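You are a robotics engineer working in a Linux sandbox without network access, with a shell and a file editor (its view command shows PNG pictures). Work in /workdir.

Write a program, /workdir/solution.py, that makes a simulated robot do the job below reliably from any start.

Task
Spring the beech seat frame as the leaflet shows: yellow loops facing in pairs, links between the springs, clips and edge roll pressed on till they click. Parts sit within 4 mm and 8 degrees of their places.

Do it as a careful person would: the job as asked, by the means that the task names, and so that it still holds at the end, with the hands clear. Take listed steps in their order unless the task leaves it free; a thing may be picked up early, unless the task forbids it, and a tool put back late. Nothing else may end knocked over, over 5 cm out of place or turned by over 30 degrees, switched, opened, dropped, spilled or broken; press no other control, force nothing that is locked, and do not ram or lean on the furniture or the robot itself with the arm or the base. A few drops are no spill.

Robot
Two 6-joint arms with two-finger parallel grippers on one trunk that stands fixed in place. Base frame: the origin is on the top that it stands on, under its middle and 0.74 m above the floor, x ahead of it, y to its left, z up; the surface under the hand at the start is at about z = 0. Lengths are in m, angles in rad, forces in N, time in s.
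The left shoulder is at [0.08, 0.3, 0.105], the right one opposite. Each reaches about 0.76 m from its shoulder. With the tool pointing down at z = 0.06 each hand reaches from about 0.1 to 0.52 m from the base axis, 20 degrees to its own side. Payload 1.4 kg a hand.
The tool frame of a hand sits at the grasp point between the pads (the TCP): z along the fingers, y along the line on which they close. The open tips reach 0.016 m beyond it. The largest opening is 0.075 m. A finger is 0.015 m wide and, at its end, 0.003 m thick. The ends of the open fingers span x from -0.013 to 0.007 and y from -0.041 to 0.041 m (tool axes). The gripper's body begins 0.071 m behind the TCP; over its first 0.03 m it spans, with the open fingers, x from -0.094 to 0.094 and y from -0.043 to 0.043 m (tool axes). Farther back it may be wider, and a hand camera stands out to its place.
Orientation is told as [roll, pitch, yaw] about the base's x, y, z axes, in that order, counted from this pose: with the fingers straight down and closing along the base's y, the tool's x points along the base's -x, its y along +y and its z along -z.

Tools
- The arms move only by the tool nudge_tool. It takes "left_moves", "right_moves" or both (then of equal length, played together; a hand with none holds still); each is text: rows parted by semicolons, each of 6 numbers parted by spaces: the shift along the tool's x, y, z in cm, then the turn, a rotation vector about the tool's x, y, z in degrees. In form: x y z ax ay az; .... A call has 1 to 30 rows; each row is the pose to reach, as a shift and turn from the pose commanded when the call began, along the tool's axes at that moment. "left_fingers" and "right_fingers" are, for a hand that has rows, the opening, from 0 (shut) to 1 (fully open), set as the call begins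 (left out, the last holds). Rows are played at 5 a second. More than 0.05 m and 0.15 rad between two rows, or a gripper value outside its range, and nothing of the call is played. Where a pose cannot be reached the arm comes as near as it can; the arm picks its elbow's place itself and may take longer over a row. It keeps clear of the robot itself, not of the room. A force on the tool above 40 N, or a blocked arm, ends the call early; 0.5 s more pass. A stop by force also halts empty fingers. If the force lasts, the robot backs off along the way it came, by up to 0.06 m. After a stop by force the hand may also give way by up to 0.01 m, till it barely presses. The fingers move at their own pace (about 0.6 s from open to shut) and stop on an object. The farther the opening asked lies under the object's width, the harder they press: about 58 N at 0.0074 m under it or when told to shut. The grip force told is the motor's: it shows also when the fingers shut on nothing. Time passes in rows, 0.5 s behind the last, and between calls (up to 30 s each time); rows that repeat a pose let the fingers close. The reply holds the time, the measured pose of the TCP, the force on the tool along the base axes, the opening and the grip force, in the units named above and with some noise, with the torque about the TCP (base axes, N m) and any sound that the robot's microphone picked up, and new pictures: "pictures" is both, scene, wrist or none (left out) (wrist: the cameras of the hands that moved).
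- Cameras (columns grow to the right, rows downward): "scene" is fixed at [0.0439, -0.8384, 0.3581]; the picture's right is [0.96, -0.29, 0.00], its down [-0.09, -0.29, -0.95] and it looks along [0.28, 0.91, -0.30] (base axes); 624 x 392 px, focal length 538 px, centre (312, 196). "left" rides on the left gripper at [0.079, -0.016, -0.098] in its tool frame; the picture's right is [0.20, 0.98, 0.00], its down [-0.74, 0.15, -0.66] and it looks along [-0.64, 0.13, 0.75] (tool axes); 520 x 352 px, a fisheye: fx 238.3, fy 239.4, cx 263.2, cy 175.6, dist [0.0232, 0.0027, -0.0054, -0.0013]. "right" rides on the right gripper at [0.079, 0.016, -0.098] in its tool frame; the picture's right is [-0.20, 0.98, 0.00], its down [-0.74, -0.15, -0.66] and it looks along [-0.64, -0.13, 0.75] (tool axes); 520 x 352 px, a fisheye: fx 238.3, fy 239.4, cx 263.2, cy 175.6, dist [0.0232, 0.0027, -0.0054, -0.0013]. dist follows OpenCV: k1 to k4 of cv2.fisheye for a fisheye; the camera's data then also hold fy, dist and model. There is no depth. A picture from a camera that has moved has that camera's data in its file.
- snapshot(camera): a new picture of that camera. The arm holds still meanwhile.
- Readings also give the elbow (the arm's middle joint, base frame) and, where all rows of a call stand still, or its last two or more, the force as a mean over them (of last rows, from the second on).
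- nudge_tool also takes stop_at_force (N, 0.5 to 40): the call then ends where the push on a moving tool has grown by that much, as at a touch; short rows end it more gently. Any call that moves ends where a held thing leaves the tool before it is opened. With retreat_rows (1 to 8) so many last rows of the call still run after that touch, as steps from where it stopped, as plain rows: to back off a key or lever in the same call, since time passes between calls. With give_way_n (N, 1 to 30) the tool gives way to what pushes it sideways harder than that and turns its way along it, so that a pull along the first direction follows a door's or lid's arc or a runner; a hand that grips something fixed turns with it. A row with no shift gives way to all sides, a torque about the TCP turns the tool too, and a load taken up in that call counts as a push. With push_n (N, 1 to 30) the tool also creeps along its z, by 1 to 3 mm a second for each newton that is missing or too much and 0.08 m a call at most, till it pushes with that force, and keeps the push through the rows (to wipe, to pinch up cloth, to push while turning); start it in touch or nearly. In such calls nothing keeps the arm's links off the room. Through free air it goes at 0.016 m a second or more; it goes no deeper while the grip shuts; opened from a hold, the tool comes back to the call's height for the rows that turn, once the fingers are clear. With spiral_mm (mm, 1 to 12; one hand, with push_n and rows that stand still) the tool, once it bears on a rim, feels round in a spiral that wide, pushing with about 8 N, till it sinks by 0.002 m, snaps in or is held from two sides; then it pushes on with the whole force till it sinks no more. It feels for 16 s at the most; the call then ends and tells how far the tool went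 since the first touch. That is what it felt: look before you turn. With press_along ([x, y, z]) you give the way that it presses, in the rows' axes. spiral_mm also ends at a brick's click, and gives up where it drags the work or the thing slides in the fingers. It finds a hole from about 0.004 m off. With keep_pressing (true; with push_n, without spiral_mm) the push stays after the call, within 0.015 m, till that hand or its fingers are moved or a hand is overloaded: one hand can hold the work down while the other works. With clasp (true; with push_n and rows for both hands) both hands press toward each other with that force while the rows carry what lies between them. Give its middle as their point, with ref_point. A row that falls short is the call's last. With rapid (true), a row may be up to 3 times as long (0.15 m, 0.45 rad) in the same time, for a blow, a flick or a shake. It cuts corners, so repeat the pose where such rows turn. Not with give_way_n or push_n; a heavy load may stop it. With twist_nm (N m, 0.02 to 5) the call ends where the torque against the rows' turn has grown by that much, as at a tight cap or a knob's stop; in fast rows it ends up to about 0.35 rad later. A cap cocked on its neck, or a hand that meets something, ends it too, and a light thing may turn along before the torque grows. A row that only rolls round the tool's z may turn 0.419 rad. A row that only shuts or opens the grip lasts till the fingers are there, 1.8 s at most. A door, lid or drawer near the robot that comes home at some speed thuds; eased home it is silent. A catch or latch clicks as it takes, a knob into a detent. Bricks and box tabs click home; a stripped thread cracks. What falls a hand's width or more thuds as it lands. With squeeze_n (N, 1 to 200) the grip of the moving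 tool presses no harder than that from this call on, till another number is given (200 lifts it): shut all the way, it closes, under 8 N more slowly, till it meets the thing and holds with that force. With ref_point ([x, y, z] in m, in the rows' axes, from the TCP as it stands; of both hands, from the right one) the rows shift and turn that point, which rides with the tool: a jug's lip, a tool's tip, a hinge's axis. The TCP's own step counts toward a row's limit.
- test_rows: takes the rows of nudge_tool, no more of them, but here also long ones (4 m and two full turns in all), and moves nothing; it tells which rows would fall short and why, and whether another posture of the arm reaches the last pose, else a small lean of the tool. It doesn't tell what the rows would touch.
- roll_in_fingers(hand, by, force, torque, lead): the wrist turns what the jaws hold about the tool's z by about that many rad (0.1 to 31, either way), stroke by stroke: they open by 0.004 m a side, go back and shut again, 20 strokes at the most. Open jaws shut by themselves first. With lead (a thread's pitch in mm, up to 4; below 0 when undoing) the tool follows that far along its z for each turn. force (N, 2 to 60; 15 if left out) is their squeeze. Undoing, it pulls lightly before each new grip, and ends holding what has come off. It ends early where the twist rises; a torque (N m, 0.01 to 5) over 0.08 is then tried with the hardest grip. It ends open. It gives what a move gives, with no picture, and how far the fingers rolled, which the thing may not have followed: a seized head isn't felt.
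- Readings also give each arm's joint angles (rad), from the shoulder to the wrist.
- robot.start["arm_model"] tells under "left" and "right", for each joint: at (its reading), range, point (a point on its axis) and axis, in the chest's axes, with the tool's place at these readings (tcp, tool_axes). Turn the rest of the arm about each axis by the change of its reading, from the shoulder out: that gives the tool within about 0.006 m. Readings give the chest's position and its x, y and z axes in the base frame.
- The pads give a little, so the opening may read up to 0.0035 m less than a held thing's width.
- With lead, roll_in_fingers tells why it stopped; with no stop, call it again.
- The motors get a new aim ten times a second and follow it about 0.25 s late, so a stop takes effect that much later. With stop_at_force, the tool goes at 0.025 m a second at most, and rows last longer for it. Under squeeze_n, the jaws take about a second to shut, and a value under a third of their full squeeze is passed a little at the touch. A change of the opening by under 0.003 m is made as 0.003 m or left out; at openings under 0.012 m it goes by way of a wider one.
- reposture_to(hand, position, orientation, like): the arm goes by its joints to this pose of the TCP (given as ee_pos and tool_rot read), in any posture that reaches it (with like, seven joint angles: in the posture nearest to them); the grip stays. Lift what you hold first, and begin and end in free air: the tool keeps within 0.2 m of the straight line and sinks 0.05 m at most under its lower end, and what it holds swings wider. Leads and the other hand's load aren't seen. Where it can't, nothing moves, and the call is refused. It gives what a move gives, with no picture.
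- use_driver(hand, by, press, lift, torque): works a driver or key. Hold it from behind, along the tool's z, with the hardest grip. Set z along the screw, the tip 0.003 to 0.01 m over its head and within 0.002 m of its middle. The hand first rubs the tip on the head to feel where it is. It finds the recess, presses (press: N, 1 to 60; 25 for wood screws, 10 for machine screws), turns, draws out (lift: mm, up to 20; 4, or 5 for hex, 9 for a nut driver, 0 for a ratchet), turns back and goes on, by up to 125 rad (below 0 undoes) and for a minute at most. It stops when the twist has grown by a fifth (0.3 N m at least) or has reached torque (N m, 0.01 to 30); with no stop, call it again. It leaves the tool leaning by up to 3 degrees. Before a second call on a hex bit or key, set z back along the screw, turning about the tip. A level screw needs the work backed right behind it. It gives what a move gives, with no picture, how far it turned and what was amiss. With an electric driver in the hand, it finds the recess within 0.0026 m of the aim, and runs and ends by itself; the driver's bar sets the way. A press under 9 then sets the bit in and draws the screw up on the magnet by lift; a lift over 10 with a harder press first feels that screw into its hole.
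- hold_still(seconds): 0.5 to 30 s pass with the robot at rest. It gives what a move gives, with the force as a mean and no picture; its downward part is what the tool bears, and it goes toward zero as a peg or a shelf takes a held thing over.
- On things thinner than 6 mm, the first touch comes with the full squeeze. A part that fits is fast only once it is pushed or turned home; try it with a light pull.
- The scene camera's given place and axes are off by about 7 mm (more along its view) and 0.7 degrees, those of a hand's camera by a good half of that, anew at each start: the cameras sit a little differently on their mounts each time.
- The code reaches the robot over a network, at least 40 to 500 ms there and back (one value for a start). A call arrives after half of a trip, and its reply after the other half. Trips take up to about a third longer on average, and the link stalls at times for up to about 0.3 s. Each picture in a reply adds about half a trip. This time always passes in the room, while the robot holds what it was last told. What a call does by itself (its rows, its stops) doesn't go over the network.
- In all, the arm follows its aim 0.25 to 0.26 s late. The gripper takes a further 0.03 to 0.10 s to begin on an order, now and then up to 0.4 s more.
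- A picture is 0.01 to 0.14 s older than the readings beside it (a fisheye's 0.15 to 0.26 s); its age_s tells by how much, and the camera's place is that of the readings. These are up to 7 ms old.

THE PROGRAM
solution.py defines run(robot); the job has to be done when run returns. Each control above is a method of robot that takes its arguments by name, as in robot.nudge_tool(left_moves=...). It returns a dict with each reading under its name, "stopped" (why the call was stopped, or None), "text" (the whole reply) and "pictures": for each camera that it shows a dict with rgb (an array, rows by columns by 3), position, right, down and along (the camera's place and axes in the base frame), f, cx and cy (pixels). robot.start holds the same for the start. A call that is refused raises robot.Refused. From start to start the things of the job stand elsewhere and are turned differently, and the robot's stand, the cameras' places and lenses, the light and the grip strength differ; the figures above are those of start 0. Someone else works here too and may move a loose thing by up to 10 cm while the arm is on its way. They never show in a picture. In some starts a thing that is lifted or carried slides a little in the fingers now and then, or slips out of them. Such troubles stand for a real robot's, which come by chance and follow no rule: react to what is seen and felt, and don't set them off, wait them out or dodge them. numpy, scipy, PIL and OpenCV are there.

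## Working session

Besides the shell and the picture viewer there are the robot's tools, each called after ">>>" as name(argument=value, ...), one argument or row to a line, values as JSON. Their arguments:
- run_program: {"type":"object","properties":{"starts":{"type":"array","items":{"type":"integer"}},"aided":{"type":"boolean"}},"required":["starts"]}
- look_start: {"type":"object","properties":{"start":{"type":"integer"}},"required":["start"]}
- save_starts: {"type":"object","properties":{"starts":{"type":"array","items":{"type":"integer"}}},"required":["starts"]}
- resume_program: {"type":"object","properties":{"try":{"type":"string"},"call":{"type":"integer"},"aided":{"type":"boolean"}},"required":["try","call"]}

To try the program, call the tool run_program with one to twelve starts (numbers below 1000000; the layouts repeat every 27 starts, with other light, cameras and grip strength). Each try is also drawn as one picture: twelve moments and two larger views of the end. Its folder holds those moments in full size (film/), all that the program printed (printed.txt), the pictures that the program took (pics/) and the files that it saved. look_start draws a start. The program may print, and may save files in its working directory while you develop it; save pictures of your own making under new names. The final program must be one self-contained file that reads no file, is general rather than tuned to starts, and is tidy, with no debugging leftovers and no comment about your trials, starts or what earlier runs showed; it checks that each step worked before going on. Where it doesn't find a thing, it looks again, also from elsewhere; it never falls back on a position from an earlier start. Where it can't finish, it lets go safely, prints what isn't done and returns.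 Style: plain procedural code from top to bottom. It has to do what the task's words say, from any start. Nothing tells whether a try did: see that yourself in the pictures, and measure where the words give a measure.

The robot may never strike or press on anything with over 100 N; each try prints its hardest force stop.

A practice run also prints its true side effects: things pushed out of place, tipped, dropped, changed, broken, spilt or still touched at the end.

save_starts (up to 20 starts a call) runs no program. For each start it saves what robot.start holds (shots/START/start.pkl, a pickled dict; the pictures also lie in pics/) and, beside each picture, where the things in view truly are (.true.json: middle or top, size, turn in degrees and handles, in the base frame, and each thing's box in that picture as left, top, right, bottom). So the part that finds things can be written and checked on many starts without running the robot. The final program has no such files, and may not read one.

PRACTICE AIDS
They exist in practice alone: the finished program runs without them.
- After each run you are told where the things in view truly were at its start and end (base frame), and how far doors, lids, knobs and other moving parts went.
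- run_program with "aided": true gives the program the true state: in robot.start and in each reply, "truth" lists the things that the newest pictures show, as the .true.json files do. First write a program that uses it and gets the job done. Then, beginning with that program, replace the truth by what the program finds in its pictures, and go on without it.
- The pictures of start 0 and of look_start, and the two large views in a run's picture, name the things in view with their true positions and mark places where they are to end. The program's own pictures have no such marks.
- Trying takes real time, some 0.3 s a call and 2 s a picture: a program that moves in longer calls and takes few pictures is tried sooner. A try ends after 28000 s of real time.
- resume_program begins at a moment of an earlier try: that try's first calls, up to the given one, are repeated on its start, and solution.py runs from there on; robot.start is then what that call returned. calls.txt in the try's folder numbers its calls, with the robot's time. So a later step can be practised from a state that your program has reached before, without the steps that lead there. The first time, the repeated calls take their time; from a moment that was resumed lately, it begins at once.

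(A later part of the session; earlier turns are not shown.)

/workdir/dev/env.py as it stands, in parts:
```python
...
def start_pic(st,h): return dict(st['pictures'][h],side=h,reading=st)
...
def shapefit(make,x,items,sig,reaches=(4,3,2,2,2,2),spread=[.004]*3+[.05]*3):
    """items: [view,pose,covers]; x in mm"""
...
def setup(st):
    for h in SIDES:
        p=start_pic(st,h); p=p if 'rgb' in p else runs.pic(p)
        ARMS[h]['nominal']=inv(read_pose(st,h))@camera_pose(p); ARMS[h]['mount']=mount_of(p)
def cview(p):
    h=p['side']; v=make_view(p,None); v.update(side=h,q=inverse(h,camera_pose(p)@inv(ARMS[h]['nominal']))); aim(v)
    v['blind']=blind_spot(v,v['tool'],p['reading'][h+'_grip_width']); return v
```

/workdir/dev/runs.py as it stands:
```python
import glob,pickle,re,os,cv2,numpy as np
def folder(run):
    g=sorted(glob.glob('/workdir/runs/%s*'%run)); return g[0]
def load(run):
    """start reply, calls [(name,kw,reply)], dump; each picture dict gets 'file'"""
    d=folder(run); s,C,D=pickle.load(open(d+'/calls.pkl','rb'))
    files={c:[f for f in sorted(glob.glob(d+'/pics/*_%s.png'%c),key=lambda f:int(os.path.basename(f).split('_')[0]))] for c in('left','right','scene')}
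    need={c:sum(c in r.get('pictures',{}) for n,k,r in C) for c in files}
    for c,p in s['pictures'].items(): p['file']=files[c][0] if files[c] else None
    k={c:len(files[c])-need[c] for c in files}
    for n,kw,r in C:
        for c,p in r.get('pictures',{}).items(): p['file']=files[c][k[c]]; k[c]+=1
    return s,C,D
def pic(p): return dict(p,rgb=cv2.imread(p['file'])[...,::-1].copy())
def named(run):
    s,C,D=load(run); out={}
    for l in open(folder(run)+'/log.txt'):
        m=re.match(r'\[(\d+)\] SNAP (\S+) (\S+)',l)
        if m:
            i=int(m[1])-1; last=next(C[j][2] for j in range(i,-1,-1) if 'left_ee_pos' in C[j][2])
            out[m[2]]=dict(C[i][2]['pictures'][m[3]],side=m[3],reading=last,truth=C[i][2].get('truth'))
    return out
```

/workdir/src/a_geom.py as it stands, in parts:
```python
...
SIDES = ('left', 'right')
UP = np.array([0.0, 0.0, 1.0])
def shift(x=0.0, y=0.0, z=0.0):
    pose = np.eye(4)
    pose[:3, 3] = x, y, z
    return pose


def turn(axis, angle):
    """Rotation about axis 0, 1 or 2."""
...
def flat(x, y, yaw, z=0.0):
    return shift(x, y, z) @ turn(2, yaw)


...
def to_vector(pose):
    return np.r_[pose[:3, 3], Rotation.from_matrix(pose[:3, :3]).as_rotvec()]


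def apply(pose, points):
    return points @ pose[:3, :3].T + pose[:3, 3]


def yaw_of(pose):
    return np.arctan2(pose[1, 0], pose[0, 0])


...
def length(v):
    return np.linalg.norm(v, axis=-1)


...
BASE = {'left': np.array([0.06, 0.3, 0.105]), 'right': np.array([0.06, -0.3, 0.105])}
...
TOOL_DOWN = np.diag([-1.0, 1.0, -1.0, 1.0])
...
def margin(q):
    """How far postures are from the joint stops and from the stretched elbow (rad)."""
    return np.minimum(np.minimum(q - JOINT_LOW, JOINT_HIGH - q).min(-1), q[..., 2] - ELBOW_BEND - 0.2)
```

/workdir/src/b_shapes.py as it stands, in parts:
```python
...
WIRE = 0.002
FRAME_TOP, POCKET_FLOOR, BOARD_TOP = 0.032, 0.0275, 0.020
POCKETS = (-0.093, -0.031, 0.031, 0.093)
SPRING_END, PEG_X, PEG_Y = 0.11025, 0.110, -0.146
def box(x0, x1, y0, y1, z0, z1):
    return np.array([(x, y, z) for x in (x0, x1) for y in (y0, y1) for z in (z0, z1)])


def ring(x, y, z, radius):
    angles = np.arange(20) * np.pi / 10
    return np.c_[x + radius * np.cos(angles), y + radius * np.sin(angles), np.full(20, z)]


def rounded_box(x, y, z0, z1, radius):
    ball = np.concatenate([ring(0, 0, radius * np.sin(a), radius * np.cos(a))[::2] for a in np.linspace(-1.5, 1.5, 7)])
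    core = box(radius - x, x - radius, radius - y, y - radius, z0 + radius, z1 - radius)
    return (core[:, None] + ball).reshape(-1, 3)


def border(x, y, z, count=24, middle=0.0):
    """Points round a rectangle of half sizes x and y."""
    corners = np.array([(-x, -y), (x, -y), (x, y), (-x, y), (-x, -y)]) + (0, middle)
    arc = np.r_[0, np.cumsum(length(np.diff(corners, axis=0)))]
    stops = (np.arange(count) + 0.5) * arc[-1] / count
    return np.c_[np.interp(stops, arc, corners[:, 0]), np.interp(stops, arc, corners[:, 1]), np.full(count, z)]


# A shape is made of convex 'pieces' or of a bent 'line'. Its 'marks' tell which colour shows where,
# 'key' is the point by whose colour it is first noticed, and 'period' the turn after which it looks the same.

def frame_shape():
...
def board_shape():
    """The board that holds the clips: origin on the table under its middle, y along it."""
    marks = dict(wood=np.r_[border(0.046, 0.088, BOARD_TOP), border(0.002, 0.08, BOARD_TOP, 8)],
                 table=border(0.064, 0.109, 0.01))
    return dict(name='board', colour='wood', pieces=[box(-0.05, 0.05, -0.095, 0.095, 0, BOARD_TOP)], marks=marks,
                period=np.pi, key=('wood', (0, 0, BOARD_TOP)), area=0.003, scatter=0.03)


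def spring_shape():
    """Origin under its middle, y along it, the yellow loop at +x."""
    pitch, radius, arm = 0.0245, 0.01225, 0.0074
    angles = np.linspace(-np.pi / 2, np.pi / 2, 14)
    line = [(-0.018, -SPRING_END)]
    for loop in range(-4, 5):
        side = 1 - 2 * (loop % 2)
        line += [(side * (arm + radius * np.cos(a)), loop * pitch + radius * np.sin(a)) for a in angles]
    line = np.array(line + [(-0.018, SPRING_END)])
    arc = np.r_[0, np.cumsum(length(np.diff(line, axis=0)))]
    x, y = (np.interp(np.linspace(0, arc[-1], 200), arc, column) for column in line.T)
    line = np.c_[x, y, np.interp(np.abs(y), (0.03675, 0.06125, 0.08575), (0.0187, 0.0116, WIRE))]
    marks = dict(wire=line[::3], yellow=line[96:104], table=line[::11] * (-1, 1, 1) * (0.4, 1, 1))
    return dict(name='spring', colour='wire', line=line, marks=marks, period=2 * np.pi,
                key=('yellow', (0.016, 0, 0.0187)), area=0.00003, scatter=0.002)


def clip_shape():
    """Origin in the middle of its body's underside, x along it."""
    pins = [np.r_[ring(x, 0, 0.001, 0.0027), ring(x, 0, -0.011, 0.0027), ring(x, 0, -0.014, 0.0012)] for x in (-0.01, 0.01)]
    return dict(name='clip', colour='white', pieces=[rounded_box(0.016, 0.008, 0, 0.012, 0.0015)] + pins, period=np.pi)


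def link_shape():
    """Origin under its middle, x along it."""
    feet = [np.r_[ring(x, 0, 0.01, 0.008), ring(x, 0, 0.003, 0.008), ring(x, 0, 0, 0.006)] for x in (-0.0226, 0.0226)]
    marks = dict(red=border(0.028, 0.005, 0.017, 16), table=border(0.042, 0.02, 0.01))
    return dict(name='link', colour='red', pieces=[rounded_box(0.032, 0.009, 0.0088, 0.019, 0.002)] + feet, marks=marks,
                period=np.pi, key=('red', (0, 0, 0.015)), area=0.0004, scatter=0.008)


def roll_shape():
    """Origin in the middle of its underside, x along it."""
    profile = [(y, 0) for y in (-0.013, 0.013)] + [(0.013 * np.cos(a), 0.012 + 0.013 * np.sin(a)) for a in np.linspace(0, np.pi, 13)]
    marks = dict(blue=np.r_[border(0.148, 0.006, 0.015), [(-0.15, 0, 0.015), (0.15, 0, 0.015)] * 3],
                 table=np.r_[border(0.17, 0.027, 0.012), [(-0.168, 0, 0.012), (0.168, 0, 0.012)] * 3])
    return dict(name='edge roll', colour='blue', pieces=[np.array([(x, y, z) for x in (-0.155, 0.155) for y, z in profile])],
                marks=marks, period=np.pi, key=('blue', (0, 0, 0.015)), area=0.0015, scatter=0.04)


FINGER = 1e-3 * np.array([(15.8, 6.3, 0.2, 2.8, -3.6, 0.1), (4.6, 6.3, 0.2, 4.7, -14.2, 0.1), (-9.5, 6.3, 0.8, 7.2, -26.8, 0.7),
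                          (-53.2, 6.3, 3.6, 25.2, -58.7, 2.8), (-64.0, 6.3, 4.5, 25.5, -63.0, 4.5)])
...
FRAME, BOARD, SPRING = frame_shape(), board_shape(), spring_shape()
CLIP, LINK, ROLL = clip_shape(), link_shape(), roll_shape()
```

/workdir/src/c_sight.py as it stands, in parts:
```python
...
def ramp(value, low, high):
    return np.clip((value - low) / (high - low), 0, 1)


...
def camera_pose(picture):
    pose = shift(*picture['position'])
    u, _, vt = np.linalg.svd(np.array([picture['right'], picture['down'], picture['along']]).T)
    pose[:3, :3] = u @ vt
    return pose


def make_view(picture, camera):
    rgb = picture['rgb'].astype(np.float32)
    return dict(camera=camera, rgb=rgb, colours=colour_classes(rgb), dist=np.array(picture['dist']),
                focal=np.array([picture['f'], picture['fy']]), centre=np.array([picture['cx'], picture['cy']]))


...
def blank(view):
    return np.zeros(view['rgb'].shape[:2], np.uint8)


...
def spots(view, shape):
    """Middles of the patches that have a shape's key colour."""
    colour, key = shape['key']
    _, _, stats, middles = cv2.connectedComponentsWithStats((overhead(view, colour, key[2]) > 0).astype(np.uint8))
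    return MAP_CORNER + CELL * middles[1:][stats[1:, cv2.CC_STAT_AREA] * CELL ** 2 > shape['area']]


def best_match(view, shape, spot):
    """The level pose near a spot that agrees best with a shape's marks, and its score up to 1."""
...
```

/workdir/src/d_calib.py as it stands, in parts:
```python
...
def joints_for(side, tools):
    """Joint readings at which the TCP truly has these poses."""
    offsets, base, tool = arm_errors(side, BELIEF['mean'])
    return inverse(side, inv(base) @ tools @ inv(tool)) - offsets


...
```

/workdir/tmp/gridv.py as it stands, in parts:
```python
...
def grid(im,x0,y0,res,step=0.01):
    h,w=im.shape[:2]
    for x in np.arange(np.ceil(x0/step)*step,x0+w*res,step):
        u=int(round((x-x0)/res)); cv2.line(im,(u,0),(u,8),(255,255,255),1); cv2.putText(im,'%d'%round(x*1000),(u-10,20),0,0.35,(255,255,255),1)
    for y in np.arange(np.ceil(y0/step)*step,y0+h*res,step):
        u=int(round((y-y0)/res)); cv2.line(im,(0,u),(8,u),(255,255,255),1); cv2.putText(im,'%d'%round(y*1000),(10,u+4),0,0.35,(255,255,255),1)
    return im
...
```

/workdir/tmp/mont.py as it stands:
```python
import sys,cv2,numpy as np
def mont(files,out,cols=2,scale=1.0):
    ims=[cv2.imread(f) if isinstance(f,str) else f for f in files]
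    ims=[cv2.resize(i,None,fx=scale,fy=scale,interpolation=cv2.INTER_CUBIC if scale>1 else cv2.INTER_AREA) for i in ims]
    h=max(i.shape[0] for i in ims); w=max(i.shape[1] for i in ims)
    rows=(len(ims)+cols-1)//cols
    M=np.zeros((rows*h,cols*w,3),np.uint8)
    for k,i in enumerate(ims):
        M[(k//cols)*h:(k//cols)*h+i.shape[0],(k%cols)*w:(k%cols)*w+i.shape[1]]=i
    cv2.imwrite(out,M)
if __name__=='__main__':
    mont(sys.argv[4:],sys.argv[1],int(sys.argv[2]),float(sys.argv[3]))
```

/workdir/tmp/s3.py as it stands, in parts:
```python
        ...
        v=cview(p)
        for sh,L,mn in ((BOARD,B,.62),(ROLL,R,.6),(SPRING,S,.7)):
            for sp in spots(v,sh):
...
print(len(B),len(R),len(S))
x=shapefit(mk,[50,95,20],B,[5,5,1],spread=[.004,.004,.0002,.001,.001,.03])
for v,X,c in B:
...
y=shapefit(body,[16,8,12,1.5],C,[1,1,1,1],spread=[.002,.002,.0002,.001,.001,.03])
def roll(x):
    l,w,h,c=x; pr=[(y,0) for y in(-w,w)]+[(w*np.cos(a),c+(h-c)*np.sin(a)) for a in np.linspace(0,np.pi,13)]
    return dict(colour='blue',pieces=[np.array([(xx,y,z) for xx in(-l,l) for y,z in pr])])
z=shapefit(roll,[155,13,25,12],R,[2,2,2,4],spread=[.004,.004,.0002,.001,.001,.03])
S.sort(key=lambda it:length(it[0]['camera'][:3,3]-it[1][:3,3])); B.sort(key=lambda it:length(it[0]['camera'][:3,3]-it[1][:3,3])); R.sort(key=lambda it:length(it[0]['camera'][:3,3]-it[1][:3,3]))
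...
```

View /workdir/tmp/m.png

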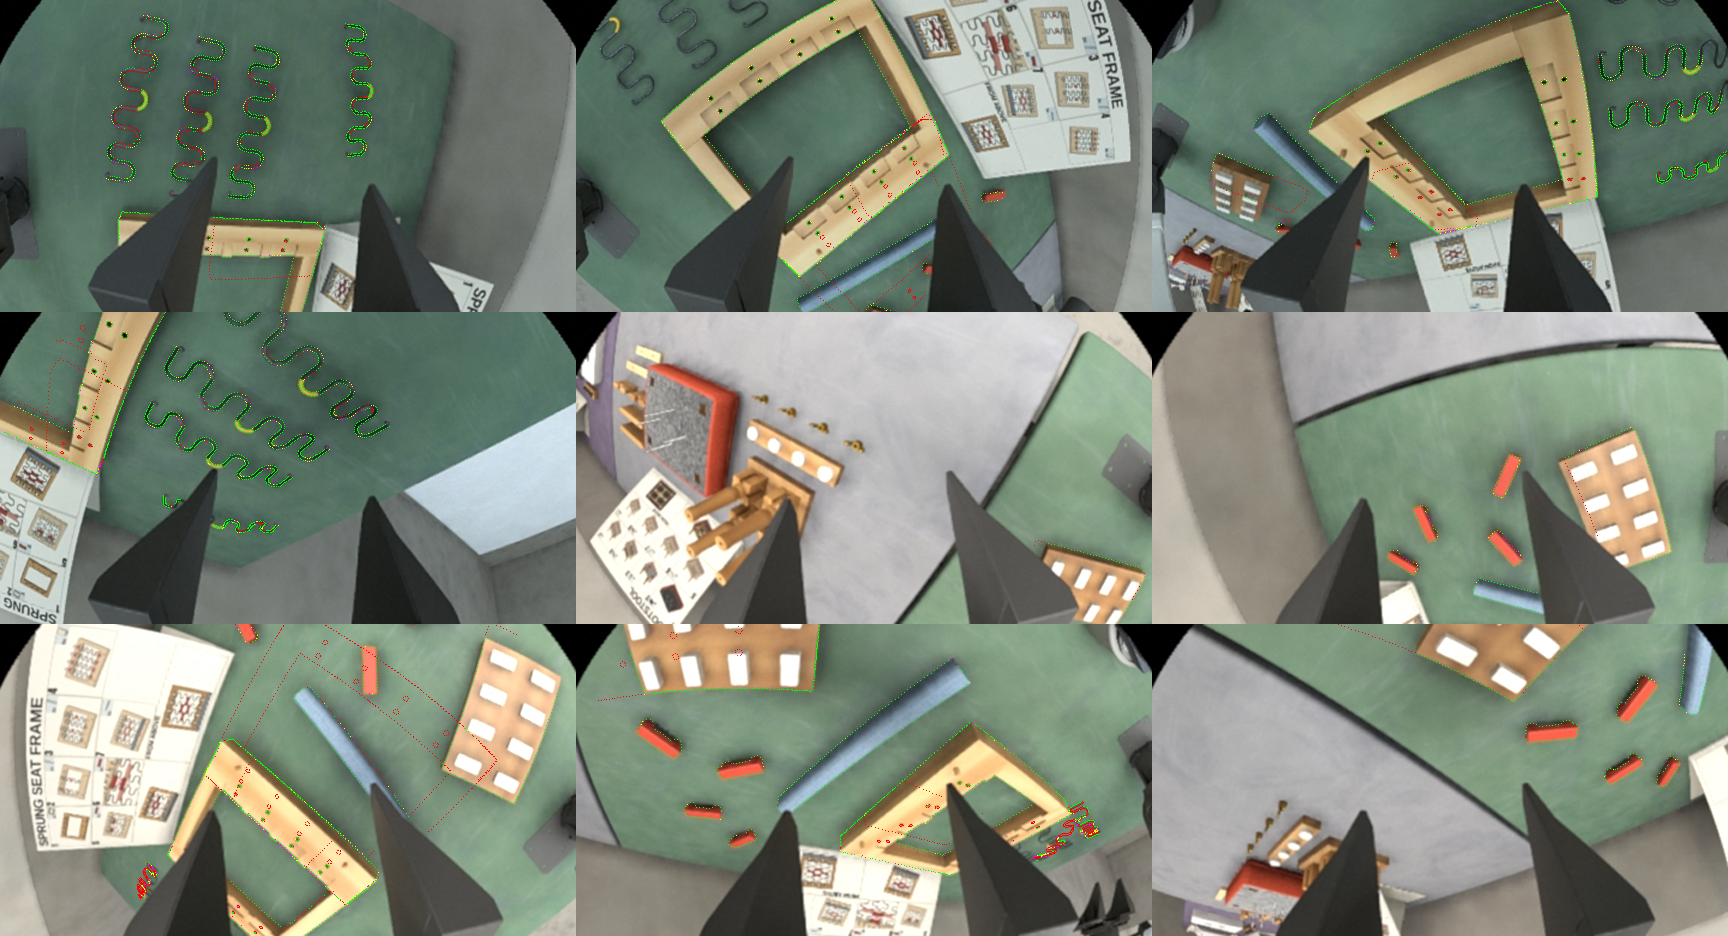

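```bash
cd /workdir; sed -i 's/box(-0.05, 0.05, -0.095, 0.095, 0, BOARD_TOP)/box(-0.055, 0.055, -0.092, 0.092, 0, BOARD_TOP)/; s/border(0.046, 0.088, BOARD_TOP)/border(0.05, 0.086, BOARD_TOP)/; s/border(0.064, 0.109, 0.01)/border(0.069, 0.106, 0.01)/' src/b_shapes.py; sed -i 's/\[50,95,20\]/[55,92,20]/; s/(BOARD,B,.62)/(BOARD,B,.5)/' tmp/s3.py; python3 tmp/s3.py
```

```text
17 22 32
fit [54.57 90.14 21.95] +- [0.1  0.15 0.27] res 0.14294792711735863
[[-29.2, -69.0, 20.0], [-29.3, -22.4, 20.1], [27.0, -68.9, 19.9], [27.0, -22.4, 20.0]]
[[-29.7, -24.3, 19.9], [-29.5, 22.9, 20.0], [-29.8, 69.6, 20.1], [27.2, -24.5, 19.9], [27.2, 23.0, 20.1], [27.2, 69.8, 20.2]]
[[-26.8, -24.5, 20.0], [-26.9, 22.4, 20.0], [-26.8, 69.0, 19.9], [29.3, 22.6, 20.1], [29.4, 69.0, 20.0]]
[[-27.3, -70.3, 19.9], [-27.2, -24.0, 19.7], [-27.7, 22.9, 20.0], [28.9, -69.9, 20.0], [28.8, -23.6, 20.0], [28.8, 23.0, 20.0]]
[[-27.0, -71.7, 20.2], [-26.8, -24.6, 20.1], [-26.8, 22.2, 20.0], [-27.0, 69.0, 20.1], [29.5, 69.0, 20.1]]
[[-27.4, -70.1, 20.0], [-27.3, -23.7, 19.9], [-27.5, 22.9, 19.9], [28.6, -69.8, 20.0], [28.7, -23.5, 20.1]]
fit [15.87  8.02 12.82  2.12] +- [0.07 0.05 0.24 0.18] res 0.21349384635688803
fit [154.36  12.16  25.07  16.24] +- [0.19 0.09 0.27 0.87] res 0.14162974059581554
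```

View /workdir/tmp/m.png

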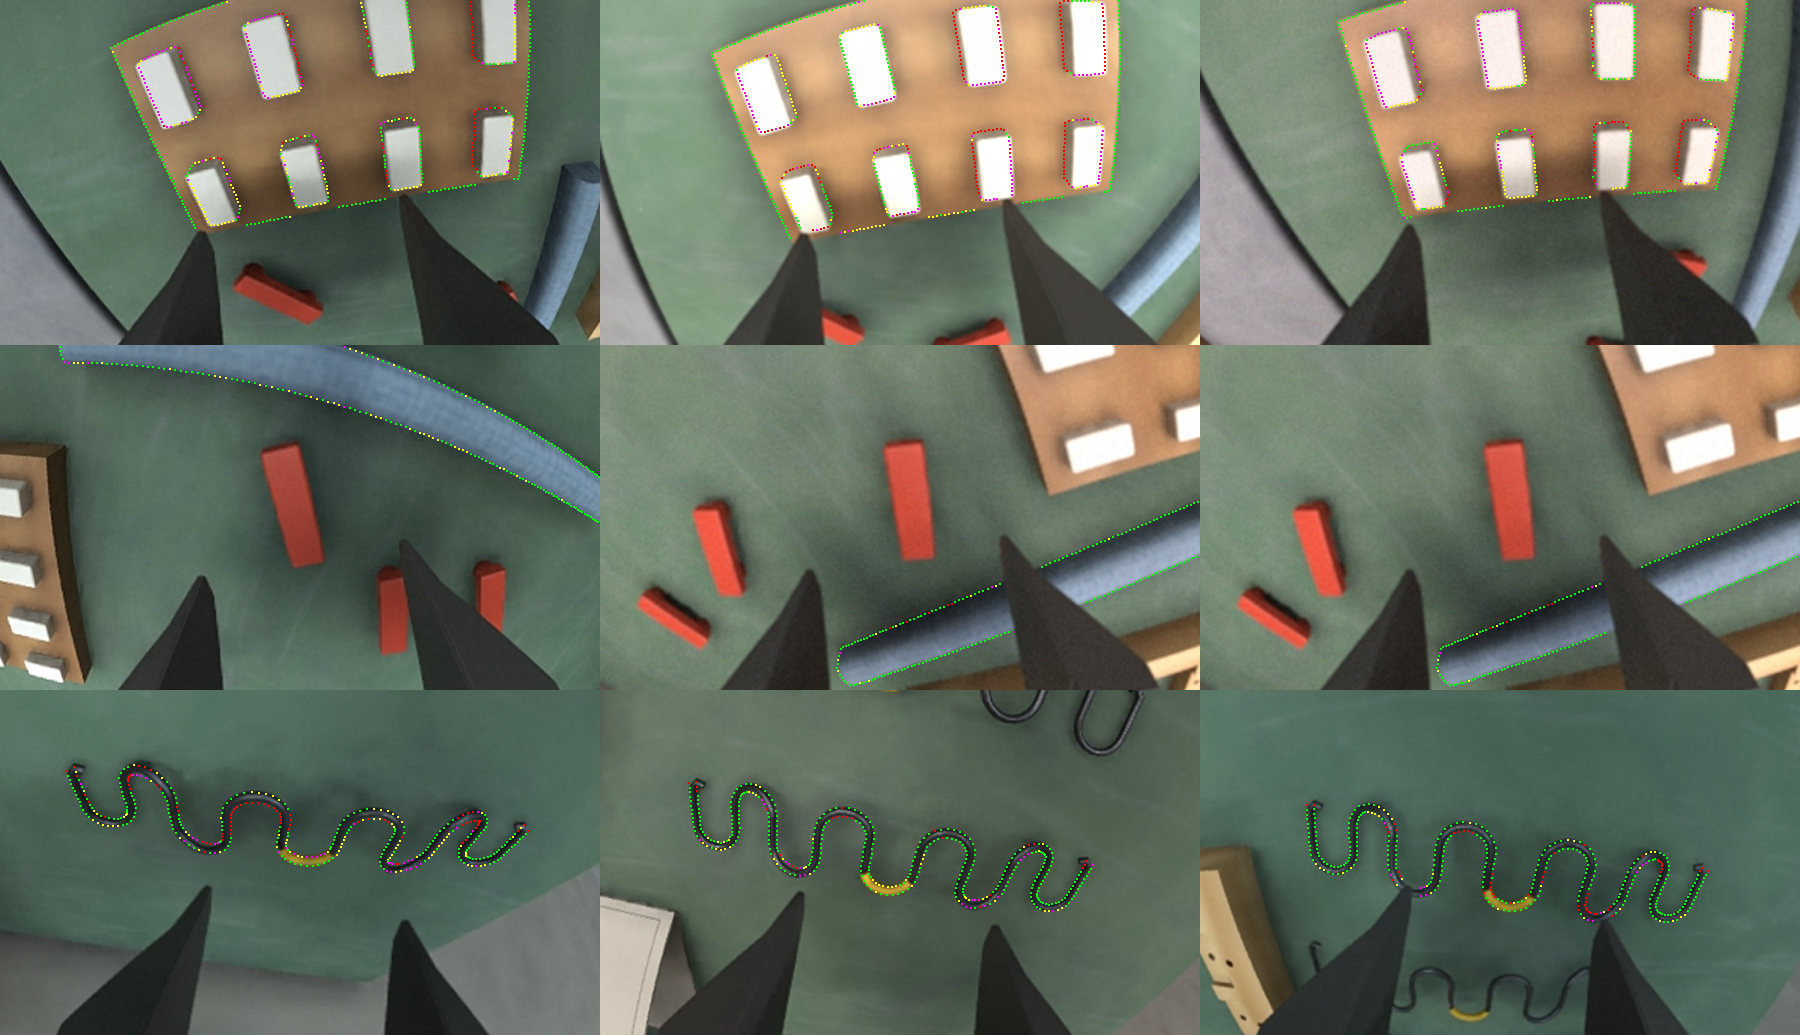

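```bash
cd /workdir; python3 - <<'E'
s=open('tmp/s3.py').read()
a=s.index("x=shapefit(mk"); b=s.index("def roll(x)")
s=s[:a]+'''def grid(x): return dict(colour='white',pieces=[apply(s,rounded_box(x[0],x[1],0,x[2],x[3])) for s in slots])
for v,X,c in B:
    if v['camera'][2,3]<0.3:
        f=fit([v],grid(np.array([16,8,12,1.5])*1e-3),X,[.003,.003,.003,.006,.006,.03],reaches=(4,3,2,2)); print(round(f['share'],2),f['seen'],to_vector(f['pose'])[2:5]*1e3)
        if f['share']>.7 and f['seen']>150: C.append([v,f['pose'],()])
y=shapefit(grid,[16,8,12,1.5],C,[1,1,1,1],spread=[.002,.002,.002,.003,.003,.03])
B=[[v,X,[(cb,X@s) for s in slots]] for v,X,c in C]
x=shapefit(mk,[54,89,20],B,[5,5,.1],spread=[.0002,.0002,.00002,.0001,.0001,.001])
'''+s[b:]
s=s.replace("z=shapefit(roll,[155,13,25,12],R,[2,2,2,4],spread=[.004,.004,.0002,.001,.001,.03])","""z=shapefit(roll,[155,13,25,12],R,[.01,2,2,4],spread=[.004,.004,.002,.003,.003,.03])
def spring(x):
    pitch,apex,z0,z1,z2,rad,zm=x; arm=apex-pitch/2; angles=np.linspace(-np.pi/2,np.pi/2,14); line=[(-0.018,-4.5*pitch)]
    for loop in range(-4,5): line+=[((1-2*(loop%2))*(apex-rad+rad*np.cos(a)),loop*pitch+pitch/2*np.sin(a)) for a in angles]
    line=np.array(line+[(-0.018,4.5*pitch)]); arc=np.r_[0,np.cumsum(length(np.diff(line,axis=0)))]
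    xx,yy=(np.interp(np.linspace(0,arc[-1],200),arc,c) for c in line.T)
    return dict(colour='wire',line=np.c_[xx,yy,np.interp(np.abs(yy),np.array([.5,1.5,2.5,3.5,4.5])*pitch,(zm,z0,z1,z2,.002))])
S=[s for s in S if length(s[0]['camera'][:3,3]-s[1][:3,3])<0.3]; print(len(S))
w=shapefit(spring,[24.5,19.6,18.7,11.6,2,12.25,18.7],S,[.01,1,2,2,2,2,2],spread=[.004,.004,.002,.01,.005,.03]); SPRING=spring(w*1e-3)
""")
open('tmp/s3.py','w').write(s)
E
python3 tmp/s3.py
```

```text
17 22 32
0.92 56 [1.06 4.03 1.2 ]
0.88 135 [-0.53 -0.91 -0.28]
0.82 253 [ 0.55 -0.32 -9.06]
0.77 326 [ 1.28 -2.9  -4.71]
0.93 55 [ 1.58  4.4  -0.15]
0.83 247 [ 0.4  -2.31  1.27]
0.75 307 [ 0.13  2.81 -1.17]
0.82 51 [ 0.91 -0.27 -4.79]
0.76 236 [0.53 0.11 1.68]
0.74 309 [ 0.05  4.85 -0.03]
fit [15.71  7.97 12.57  2.02] +- [0.06 0.05 0.24 0.18] res 0.18805676698686102
fit [55.   90.11 20.01] +- [0.06 0.07 0.09] res 0.1427864283323247
fit [155.    12.23  25.07  16.46] +- [0.01 0.09 0.29 0.85] res 0.14259891957043183
8
fit [24.51 20.14 18.84 11.47  1.85 12.78 18.43] +- [0.01 0.06 0.2  0.13 0.15 0.21 0.16] res 0.1845666542649248
```

View /workdir/tmp/m.png

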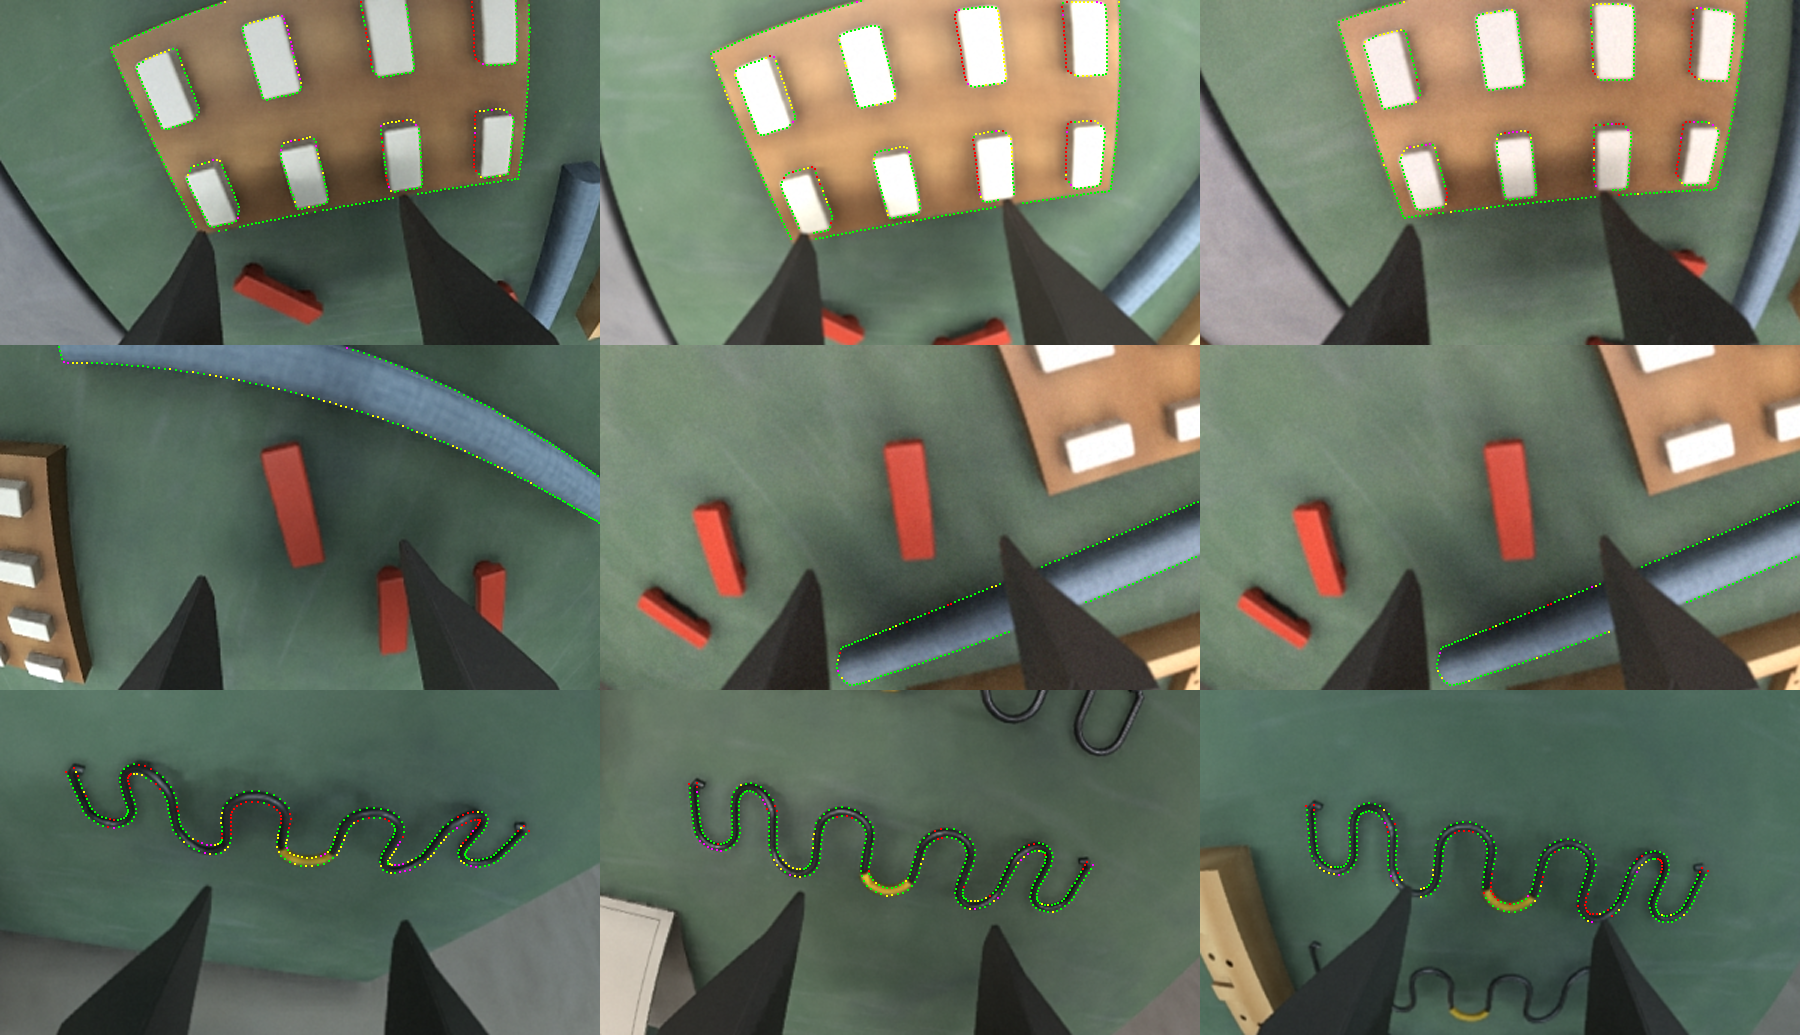

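```bash
cd /workdir; python3 - <<'E'
s=open('src/b_shapes.py').read()
s=s.replace("box(-0.055, 0.055, -0.092, 0.092, 0, BOARD_TOP)","box(-0.055, 0.055, -0.09, 0.09, 0, BOARD_TOP)").replace("border(0.05, 0.086, BOARD_TOP)","border(0.05, 0.084, BOARD_TOP)").replace("border(0.069, 0.106, 0.01)","border(0.069, 0.104, 0.01)")
s=s.replace("0.0245, 0.01225, 0.0074","0.0245, 0.01225, 0.00775").replace("(0.0187, 0.0116, WIRE)","(0.0186, 0.0115, WIRE)")
s=s.replace("profile = [(y, 0) for y in (-0.013, 0.013)] + [(0.013 * np.cos(a), 0.012 + 0.013 * np.sin(a)) for a in np.linspace(0, np.pi, 13)]","arc = np.linspace(0, np.pi, 13)\n    profile = [(-0.0124, 0), (0.0124, 0), *zip(0.0124 * np.cos(arc), 0.016 + 0.009 * np.sin(arc))]")
s=s.replace("rounded_box(0.016, 0.008, 0, 0.012, 0.0015)","rounded_box(0.016, 0.008, 0, 0.012, 0.0018)")
open('src/b_shapes.py','w').write(s)
E
cat > tmp/lay2.py <<'E'
exec(open('/workdir/dev/env.py').read())
import json
out=[]
for s in range(27):
    T={}
    for c in('scene','left','right'):
        for t in json.load(open(f'shots/{s}/pics/000_{c}.true.json'))['things']: T[(t['name'],tuple(t['centre']))]=t
    st=pickle.load(open(f'shots/{s}/start.pkl','rb')); setup(st)
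    p=st['pictures']['scene']; vs=make_view(dict(p,fy=p['f'],dist=[1/3,2/15,17/315,62/2835]),camera_pose(p)); vs['blind']=blank(vs)
    V=[vs]+[cview(start_pic(st,h)) for h in SIDES]
    P=lambda n,d=0:[flat(*t['centre'][:2],np.radians(t['yaw']+d)) for t in T.values() if t['name']==n]
    L=dict(frame=P('beech seat frame')[0]@shift(0,.01,0),springs=P('zigzag spring'),links=P('spring link'),clips=[shift(0,0,.02)@x for x in P('spring clip',90)],roll=P('edge roll'))
    how='truth'
    if not L['roll']:
        c=sorted([best_match(v,ROLL,sp)+(k,) for k,v in enumerate(V) for sp in spots(v,ROLL) if abs(sp[0]-.4)<.25 and -.4<sp[1]-L['frame'][1,3]<.4],key=lambda a:-a[1]); L['roll']=[c[0][0]] if c else []; how='%.2f/%d'%c[0][1:] if c else '-'
    f=lambda X:'(%.2f,%.2f,%.0f)'%(X[0,3],X[1,3],np.degrees(yaw_of(X)))
    print(s,'F',f(L['frame']),'R',*map(f,L['roll']),how,'B(%.2f,%.2f,%.0f)'%(*np.mean([x[:2,3] for x in L['clips']],0),np.degrees(yaw_of(L['clips'][0]))) if L['clips'] else '',len(L['springs']),len(L['links']),len(L['clips']))
    out.append(L)
pickle.dump(out,open('dev/layouts.pkl','wb'))
E
python3 tmp/lay2.py
```

```text
0 F (0.31,0.13,102) R (0.44,-0.10,-180) 0.76/2 B(0.26,-0.26,-1) 4 4 7
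1 F (0.32,0.20,0) R (0.37,0.00,-171) 0.37/2 B(0.24,-0.11,11) 4 4 7
2 F (0.37,0.05,-91) R (0.46,-0.19,5) 0.62/0 B(0.22,-0.33,1) 4 4 7
3 F (0.35,0.03,-91) R (0.40,-0.22,5) 0.47/0 B(0.21,-0.33,-21) 4 4 7
4 F (0.39,0.13,-3) R (0.34,-0.13,168) 0.53/2 B(0.24,-0.29,19) 4 4 7
5 F (0.41,0.12,-95) R (0.42,-0.10,177) 0.66/2 B(0.29,-0.22,-38) 4 4 7
6 F (0.30,0.27,-88) R (0.40,0.04,-15) 0.43/1 B(0.19,-0.11,-23) 4 4 7
7 F (0.38,0.25,-93) R (0.34,0.06,175) 0.43/1 B(0.23,-0.12,26) 4 4 7
8 F (0.32,0.04,-84) R (0.48,-0.22,178) 0.56/2 B(0.21,-0.34,-26) 4 4 7
9 F (0.38,-0.18,95) R (0.39,-0.37,7) 0.41/2 B(0.27,-0.56,-27) 4 4 7
10 F (0.39,0.23,-85) R (0.38,0.01,-174) 0.39/2 B(0.29,-0.15,10) 4 4 7
11 F (0.31,0.03,82) R (0.48,-0.21,-180) 0.51/2 B(0.22,-0.35,-5) 4 4 7
12 F (0.33,0.19,-80) R (0.36,-0.04,-0) 0.45/2 B(0.24,-0.17,-28) 4 4 7
13 F (0.40,0.14,-87) R (0.34,-0.08,4) 0.52/2 B(0.32,-0.26,-7) 4 4 7
14 F (0.40,0.07,-97) R (0.41,-0.19,6) 0.60/0 B(0.29,-0.31,2) 4 4 7
15 F (0.30,0.17,5) R (0.29,-0.10,-177) 0.45/2 B(0.28,-0.25,-20) 4 4 7
16 F (0.43,0.12,-93) R (0.46,-0.11,180) 0.79/2 B(0.31,-0.27,10) 4 4 7
17 F (0.34,0.21,-170) R (0.37,0.02,-179) 0.48/1 B(0.17,-0.11,25) 4 4 7
18 F (0.35,0.14,-91) R (0.26,-0.10,12) 0.33/2 B(0.24,-0.22,24) 4 4 7
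19 F (0.41,0.24,-92) R (0.39,0.02,-3) 0.48/1 B(0.26,-0.18,7) 4 4 7
20 F (0.33,0.20,-173) R (0.36,-0.02,17) 0.36/2 B(0.20,-0.12,18) 4 4 7
21 F (0.35,0.05,-77) R (0.49,-0.20,-7) 0.55/2 B(0.23,-0.33,11) 4 4 7
22 F (0.37,0.12,-96) R (0.38,-0.10,-177) 0.62/2 B(0.25,-0.21,11) 4 4 7
23 F (0.32,0.19,-80) R (0.39,-0.04,0) truth B(0.22,-0.17,30) 4 4 6
24 F (0.36,0.24,-90) R (0.32,0.05,-18) 0.27/1 B(0.23,-0.16,11) 4 4 7
25 F (0.43,0.11,-85) R (0.42,-0.09,177) 0.73/2 B(0.29,-0.30,7) 4 4 7
26 F (0.32,0.08,-84) R (0.48,-0.14,-166) 0.63/2 B(0.21,-0.32,21) 4 4 7
```

```bash
cd /workdir; python3 - <<'E'
s=open('src/b_shapes.py').read()
s=s.replace("""and 'period' the turn after which it looks the same.""","""and 'period' the turn after which it looks the same.
# 'grips' lists the hand's yaw, the width held and a penalty; 'tips' is how low the fingers reach on it.""")
s=s.replace("""key=('yellow', (0.016, 0, 0.0187)), area=0.00003, scatter=0.002)""","""key=('yellow', (0.016, 0, 0.0186)), area=0.00003, scatter=0.002, grips=[(0, 0.0285, 0)], tips=0.010)""")
s=s.replace("""+ pins, period=np.pi)""","""+ pins, period=np.pi,
                grips=[(0, 0.016, 0), (np.pi / 2, 0.032, 0.3)], tips=0.003)""")
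s=s.replace("""area=0.0004, scatter=0.008)""","""area=0.0004, scatter=0.008,
                grips=[(0, 0.018, 0), (np.pi / 2, 0.064, 0.8)], tips=0.0105)""")
s=s.replace("""area=0.0015, scatter=0.04)""","""area=0.0015, scatter=0.04,
                grips=[(0, 0.025, 0)], tips=0.005)""")
s+='''
SLOTS = [shift(x, y, BOARD_TOP) for x in (-0.028, 0.028) for y in (-0.069, -0.023, 0.023, 0.069)]

# The leaflet's steps: which kind of part goes to which poses on the frame.
STEPS = [(SPRING, [flat(x, 0, 0, POCKET_FLOOR) for x in POCKETS[::2]]),
         (SPRING, [flat(x, 0, np.pi, POCKET_FLOOR) for x in POCKETS[1::2]]),
         (CLIP, [flat(x, y, np.pi / 2, FRAME_TOP) for x in POCKETS for y in (-SPRING_END, SPRING_END)]),
         (LINK, [shift(x, 0, 0.0393) for x in (-0.062, 0.062)]),
         (LINK, [shift(0, y, 0.0393) for y in (-0.0245, 0.0245)]),
         (ROLL, [shift(0, PEG_Y, FRAME_TOP)])]
'''
open('src/b_shapes.py','w').write(s)
E
cat > src/e_plan.py <<'E'


# ---------------------------------------------------------------- choosing arm and grasp

HOVER, NEVER = 0.035, 100.0
HAND = np.r_[border(0.096, 0.045, -0.068), border(0.104, 0.045, -0.1), border(0.04, 0.077, -0.06) - (0.032, 0, 0)]


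def opening_for(width):
    return min(width + 0.014, 0.075)


def finger_points(width):
    """Points on the outer edges of both fingers."""
    levels = np.array([0.0158, 0.012, 0.006, 0, -0.01, -0.025, -0.04])
    front, _, outer, back, heel = (np.interp(-levels, -FINGER[:, 0], column) for column in FINGER.T[1:])
    return np.concatenate([np.c_[x, side * (width / 2 + y), levels] for side in (-1, 1) for x, y in ((front, outer), (back, heel))])


def grasps_of(shape):
    """The ways to hold a part: the tool's pose on it, the width held, and a penalty."""
    grasps = []
    for yaw, width, penalty in shape['grips']:
        for half in (0, np.pi):
            for lean in np.radians(np.arange(-40, 46, 5)):
                tool = turn(2, yaw + half) @ turn(1, -lean) @ TOOL_DOWN @ shift(0.001, 0, -0.009)
                tool[2, 3] += shape['tips'] - apply(tool, finger_points(width))[:, 2].min()
                grasps.append(dict(tool=tool, width=width, penalty=penalty + (lean / 0.6) ** 2))
    return grasps


def to_cells(points):
    return (points[..., :2] - MAP_CORNER) / CELL


def solids(shape):
    return shape['pieces'] if 'pieces' in shape else [shape['line'][k:k + 5] + WIRE * UP for k in range(0, 196, 4)]


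def relief(things):
    """Height map of these things and of the robot's columns and mast."""
    heights = np.zeros(MAP_POINTS.shape[:2], np.float32)
    pieces = [apply(pose, corners) for shape, pose in things for corners in solids(shape)]
    pieces += [ring(*BASE[side][:2], 0.17, 0.062) for side in SIDES] + [ring(0, 0, 0.6, 0.06)]
    for corners in sorted(pieces, key=lambda corners: corners[:, 2].max()):
        cv2.fillConvexPoly(heights, cv2.convexHull(np.round(to_cells(corners)).astype(np.int32)), corners[:, 2].max())
    return cv2.dilate(heights, np.ones((3, 3), np.uint8))


def height_under(heights, points):
    cells = np.clip(np.round(to_cells(points)).astype(int), 0, np.array(heights.shape[::-1]) - 1)
    return heights[cells[..., 1], cells[..., 0]]


def clearance(heights, poses, points):
    """For each pose, the least height of its points over a map."""
    points = points @ poses[..., :3, :3].swapaxes(-1, -2) + poses[..., None, :3, 3]
    return (points[..., 2] - height_under(heights, points)).min(-1)


def effort(poses, grasps, heights, unknown):
    """How awkward each grasp is at each of a part's poses, as an array by arm, pose and grasp."""
    costs = np.zeros((2, len(poses), len(grasps)))
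    for k, grasp in enumerate(grasps):
        tools = np.array(poses) @ grasp['tool']
        hand = np.r_[HAND, finger_points(opening_for(grasp['width']))]
        room = clearance(heights, tools, hand)
        costs[:, :, k] = (grasp['penalty'] + NEVER * (room < 0.001) + ramp(clearance(heights, tools, HAND), 0.012, 0)
                          + 3 * ramp(clearance(unknown, tools, hand), 0, -0.03))
        for arm, side in enumerate(SIDES):
            spare = np.minimum(margin(joints_for(side, tools)), margin(joints_for(side, shift(z=HOVER) @ tools)) + 0.03)
            costs[arm, :, k] += NEVER * (spare < 0.07) + ramp(spare, 0.3, 0.07)
    return costs


def alike(shape, pose):
    """The poses in which a part looks the same."""
    return [pose @ turn(2, yaw) for yaw in np.arange(0, 6, shape['period'])]


def route(shape, source, target, heights, unknown, stops=()):
    """The best way to carry a part to a target: directly, or else the first leg by way of one of the stops."""
    grasps, targets = grasps_of(shape), alike(shape, target)
    targets += [pose for stop in stops for pose in alike(shape, stop)]
    costs, ends = effort([source] + targets, grasps, heights, unknown), round(2 * np.pi / shape['period'])
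    total = costs[:, :1] + costs[:, 1:]
    onward = (costs[:, 1 + ends:] + costs[:, 1:1 + ends].min(1, keepdims=True)).min((0, 2))
    total[:, ends:] += 2.5 + onward[:, None]
    arm, end, grasp = np.unravel_index(np.argmin(total), total.shape)
    return dict(cost=total.min(), side=SIDES[arm], grasp=grasps[grasp], target=targets[end], direct=end < ends)


def free_places(shape, heights, unknown):
    """Poses on the bare table where a part could be set down."""
    poses = np.array([flat(*place) for place in RANDOM.uniform((0.1, -0.7, -np.pi), (0.55, 0.7, np.pi), (4000, 3))])
    half = np.abs(np.concatenate(solids(shape))).max(0)
    footprint = np.concatenate([border(*(half[:2] + 0.02) * scale, 0.001, 60) for scale in (1, 0.6, 0.2)])
    return poses[clearance(np.maximum(heights, unknown), poses, footprint) > 0][:400]
E
cat > tmp/p1.py <<'E'
exec(open('/workdir/dev/env.py').read())
from scipy.optimize import linear_sum_assignment
LAY=pickle.load(open('dev/layouts.pkl','rb'))
for s in map(int,sys.argv[1:]) if len(sys.argv)>1 else range(27):
    L=LAY[s]; F=L['frame']; B=L['clips'][0]@shift(0.028,-0.069,-0.02); t0=time.time()
    if length(B[:2,3]-np.mean([c[:2,3] for c in L['clips']],0))>0.03: print('board?')
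    P=[dict(shape=S,pose=X,done=False) for S,l in((SPRING,L['springs']),(LINK,L['links']),(ROLL,L['roll']),(CLIP,[B@x for x in SLOTS])) for X in l]
    unk=np.zeros(MAP_POINTS.shape[:2],np.float32); unk[(MAP_POINTS[...,0]>F[0,3]+0.23)&(abs(MAP_POINTS[...,1]-F[1,3])<.21)]=.1; unk[(MAP_POINTS[...,0]>.68)|(MAP_POINTS[...,1]>0.7)|(MAP_POINTS[...,1]<B[1,3]-0.16)]=0.01
    out=[]
    for S,seats in STEPS:
        seats=list(seats)
        while seats:
            C=[p for p in P if p['shape'] is S and not p['done']]
            H=[relief([(FRAME,F),(BOARD,B)]+[(p['shape'],p['pose']) for p in P if p is not c]) for c in C]
            R=[[route(S,c['pose'],F@x,h,unk) for x in seats] for c,h in zip(C,H)]
            M=np.minimum([[r['cost'] for r in row] for row in R],6); i,j=linear_sum_assignment(M); k=np.argmax(M[i,j]); i,j=i[k],j[k]
            r=R[i][j]; txt=''
            if r['cost']>3:
                stops=[F@x for k,x in enumerate(seats) if k!=j] if S is CLIP else free_places(S,H[i],unk)
                r=route(S,C[i]['pose'],F@seats[j],H[i],unk,stops)
            f=lambda r:'%s%s%d'%(r['side'][0],'x' if r['grasp']['width']>S['grips'][0][1] else '',round(np.degrees(np.arcsin(-r['grasp']['tool'][2,0]))))
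            if r['cost']>=NEVER: txt='FAIL'
            elif not r['direct']: r2=route(S,r['target'],F@seats[j],H[i],unk); txt='['+f(r)+'>'+f(r2)+']'
            else: txt=f(r)+('!' if r['cost']>3 else '')
            out.append(txt); C[i].update(done=True,pose=F@seats.pop(j))
        out.append('|')
    print(s,*out,'%.0fs'%(time.time()-t0),flush=True)
E
python3 tmp/p1.py
```

```text
0 l-15 l5 | l10 l0 | lx35 lx30 lx25 rx20 r25 r15 r5 r0 | r35 r15 | r25 r20 | l35 | 11s
1 l0 l0 | [l15>l0] [l35>l5] | lx15 r20 l5 r15 l-5 r10 l-10 l0 | [r0>l0] l20 | [r25>l0] r-25 | l5 | 13s
2 l10 l0 | [l5>r5] l-15 | [r0>l15] [r0>l10] r-25 r-25 r25 r15 rx0 r5 | r25 r10 | r20 r15 | r5 | 12s
3 l10 l0 | [l10>l15] l-40! | [r-15>l10] rx35 rx25 r-25 rx-10 rx5 r15 r0 | r20 r10 | rx25 rx15 | r5 | 12s
4 l5 l0 | [l0>l0] [l30>l15] | [r5>l0] [rx5>l0] rx30 lx30 lx30 r20 r10 r5 | [r0>l10] r-15 | [r-10>l5] r35 | r10 | 13s
5 l10 l0 | [l-25>l10] l15 | l35 r30 l35 l30 r-20 l25 r-5 r10 | [r0>l-5] r20 | r30 r35 | r15 | 12s
6 l0 l0 | l0 l10 | l-25 r-15 lx15 lx0 l10 l10 l5 l5 | r35 l10 | [r30>l0] [r5>l0] | FAIL | 13s
7 l0 l0 | FAIL l15 | lx25 rx20 lx15 lx15 l10 l-5 l10 l10 | r40 l15 | [rx30>l0] [r0>l0] | l0 | 13s
8 l5 l0 | [l0>l0] [l10>l10] | [r0>l5] rx30 r-25 rx-5 r15 rx0 r5 r0 | r20 r10 | r15 r10 | r5 | 11s
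board?
9 r-15 r-10 | r20 l20 | r15 r10 r10 r10 r0 r0 r0 r0 | r10 r0 | r25 r15 | FAIL | 11s
10 l0 l0 | l30 l5 | lx30 r-20 lx25 l-10 l-5 r20 l15 l10 | r40! l-5 | [rx30>l0] [r0>l0] | l5 | 12s
11 [l0>l10] l-15 | l10 l0 | rx30 r25 rx15 r15 r-10 r10 r0 r0 | r15 r5 | r25! rx15 | r20 | 11s
12 l0 l0 | [l30>l0] l5 | lx20 r-20 l25 r20 l15 l15 l10 r10 | l30 r25 | [r-20>l0] r40 | l5 | 11s
13 l5 l0 | [l15>l10] l5 | [r10>l10] [r10>l25] [r10>l15] rx35 lx30 r-15 r20 r10 | [r0>l5] r25 | [r-15>l10] r35 | l15 | 12s
14 l10 l5 | [l-35>l15] l10 | [r5>l15] [r5>l20] r35! rx25 r25 r-10 r10 r5 | r35 r15 | rx35! r20 | r10 | 11s
15 l0 l0 | [l0>l0] [l15>l5] | [r5>l0] l40 l40 l30 rx20 r15 r10 r5 | [r0>l10] r-10 | r-25 r30 | r10 | 11s
16 l10 l0 | [l15>l15] l5 | [r10>l20] [r10>l25] [r10>l20] [r10>l30] lx30 rx25 r20 r10 | [r-10>l-5] r25 | r40! r35 | r15 | 12s
17 [l5>l5] l-5 | l20 l10 | lx20 l-5 l-5 r10 l5 l0 l0 l0 | r-30 l15 | [r0>l0] rx40! | l5 | 12s
18 l0 l0 | [l10>l5] l0 | lx25 lx25 r25 rx20 lx15 lx15 r-10 r5 | l35 r20 | rx30! r30 | FAIL | 11s
board?
19 l0 l0 | l25 l5 | lx35 lx30 rx30 lx25 l20 lx20 l15 r-15 | [r0>l-5] l20 | [rx20>l0] [r0>l-5] | l5 | 12s
20 [l0>l5] l0 | l15 l5 | FAIL lx20 lx15 r15 l0 l0 r10 l0 | l20 l15 | [r15>l0] [r0>l0] | l5 | 12s
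board?
21 l10 l0 | [l-40>l15] l10 | [r0>l5] rx-30! r25 rx10 r20 r5 r0 r0 | r20 r15 | r20 r15 | r5 | 10s
22 l5 l0 | [l15>l10] l5 | lx25 lx25 lx15 rx20 r25 lx15 r-10 r5 | l30 r15 | r30 r25 | r15 | 10s
23 l0 l0 | [l15>l0] l5 | lx20 lx20 r-5 lx10 l-10 l0 l5 r10 | r25 l15 | [r0>l10] r40 | r15 | 11s
24 l0 l0 | l25 l0 | lx30 lx25 lx20 l-5 l-5 r-10 l10 l-5 | r35 l15 | [r20>l0] l40 | l0 | 10s
25 l10 l0 | [l20>l15] l0 | [r10>l30] [r10>l15] [r10>l20] lx35! rx30 r25 r15 r10 | [r0>l10] r30 | rx40! r35 | r15 | 12s
26 l5 l0 | [l0>l0] [l5>l10] | r35 r-35 lx35 r-30 r25 r-10 r15 r-5 | r25 r10 | r20 r15 | r10 | 10s
```

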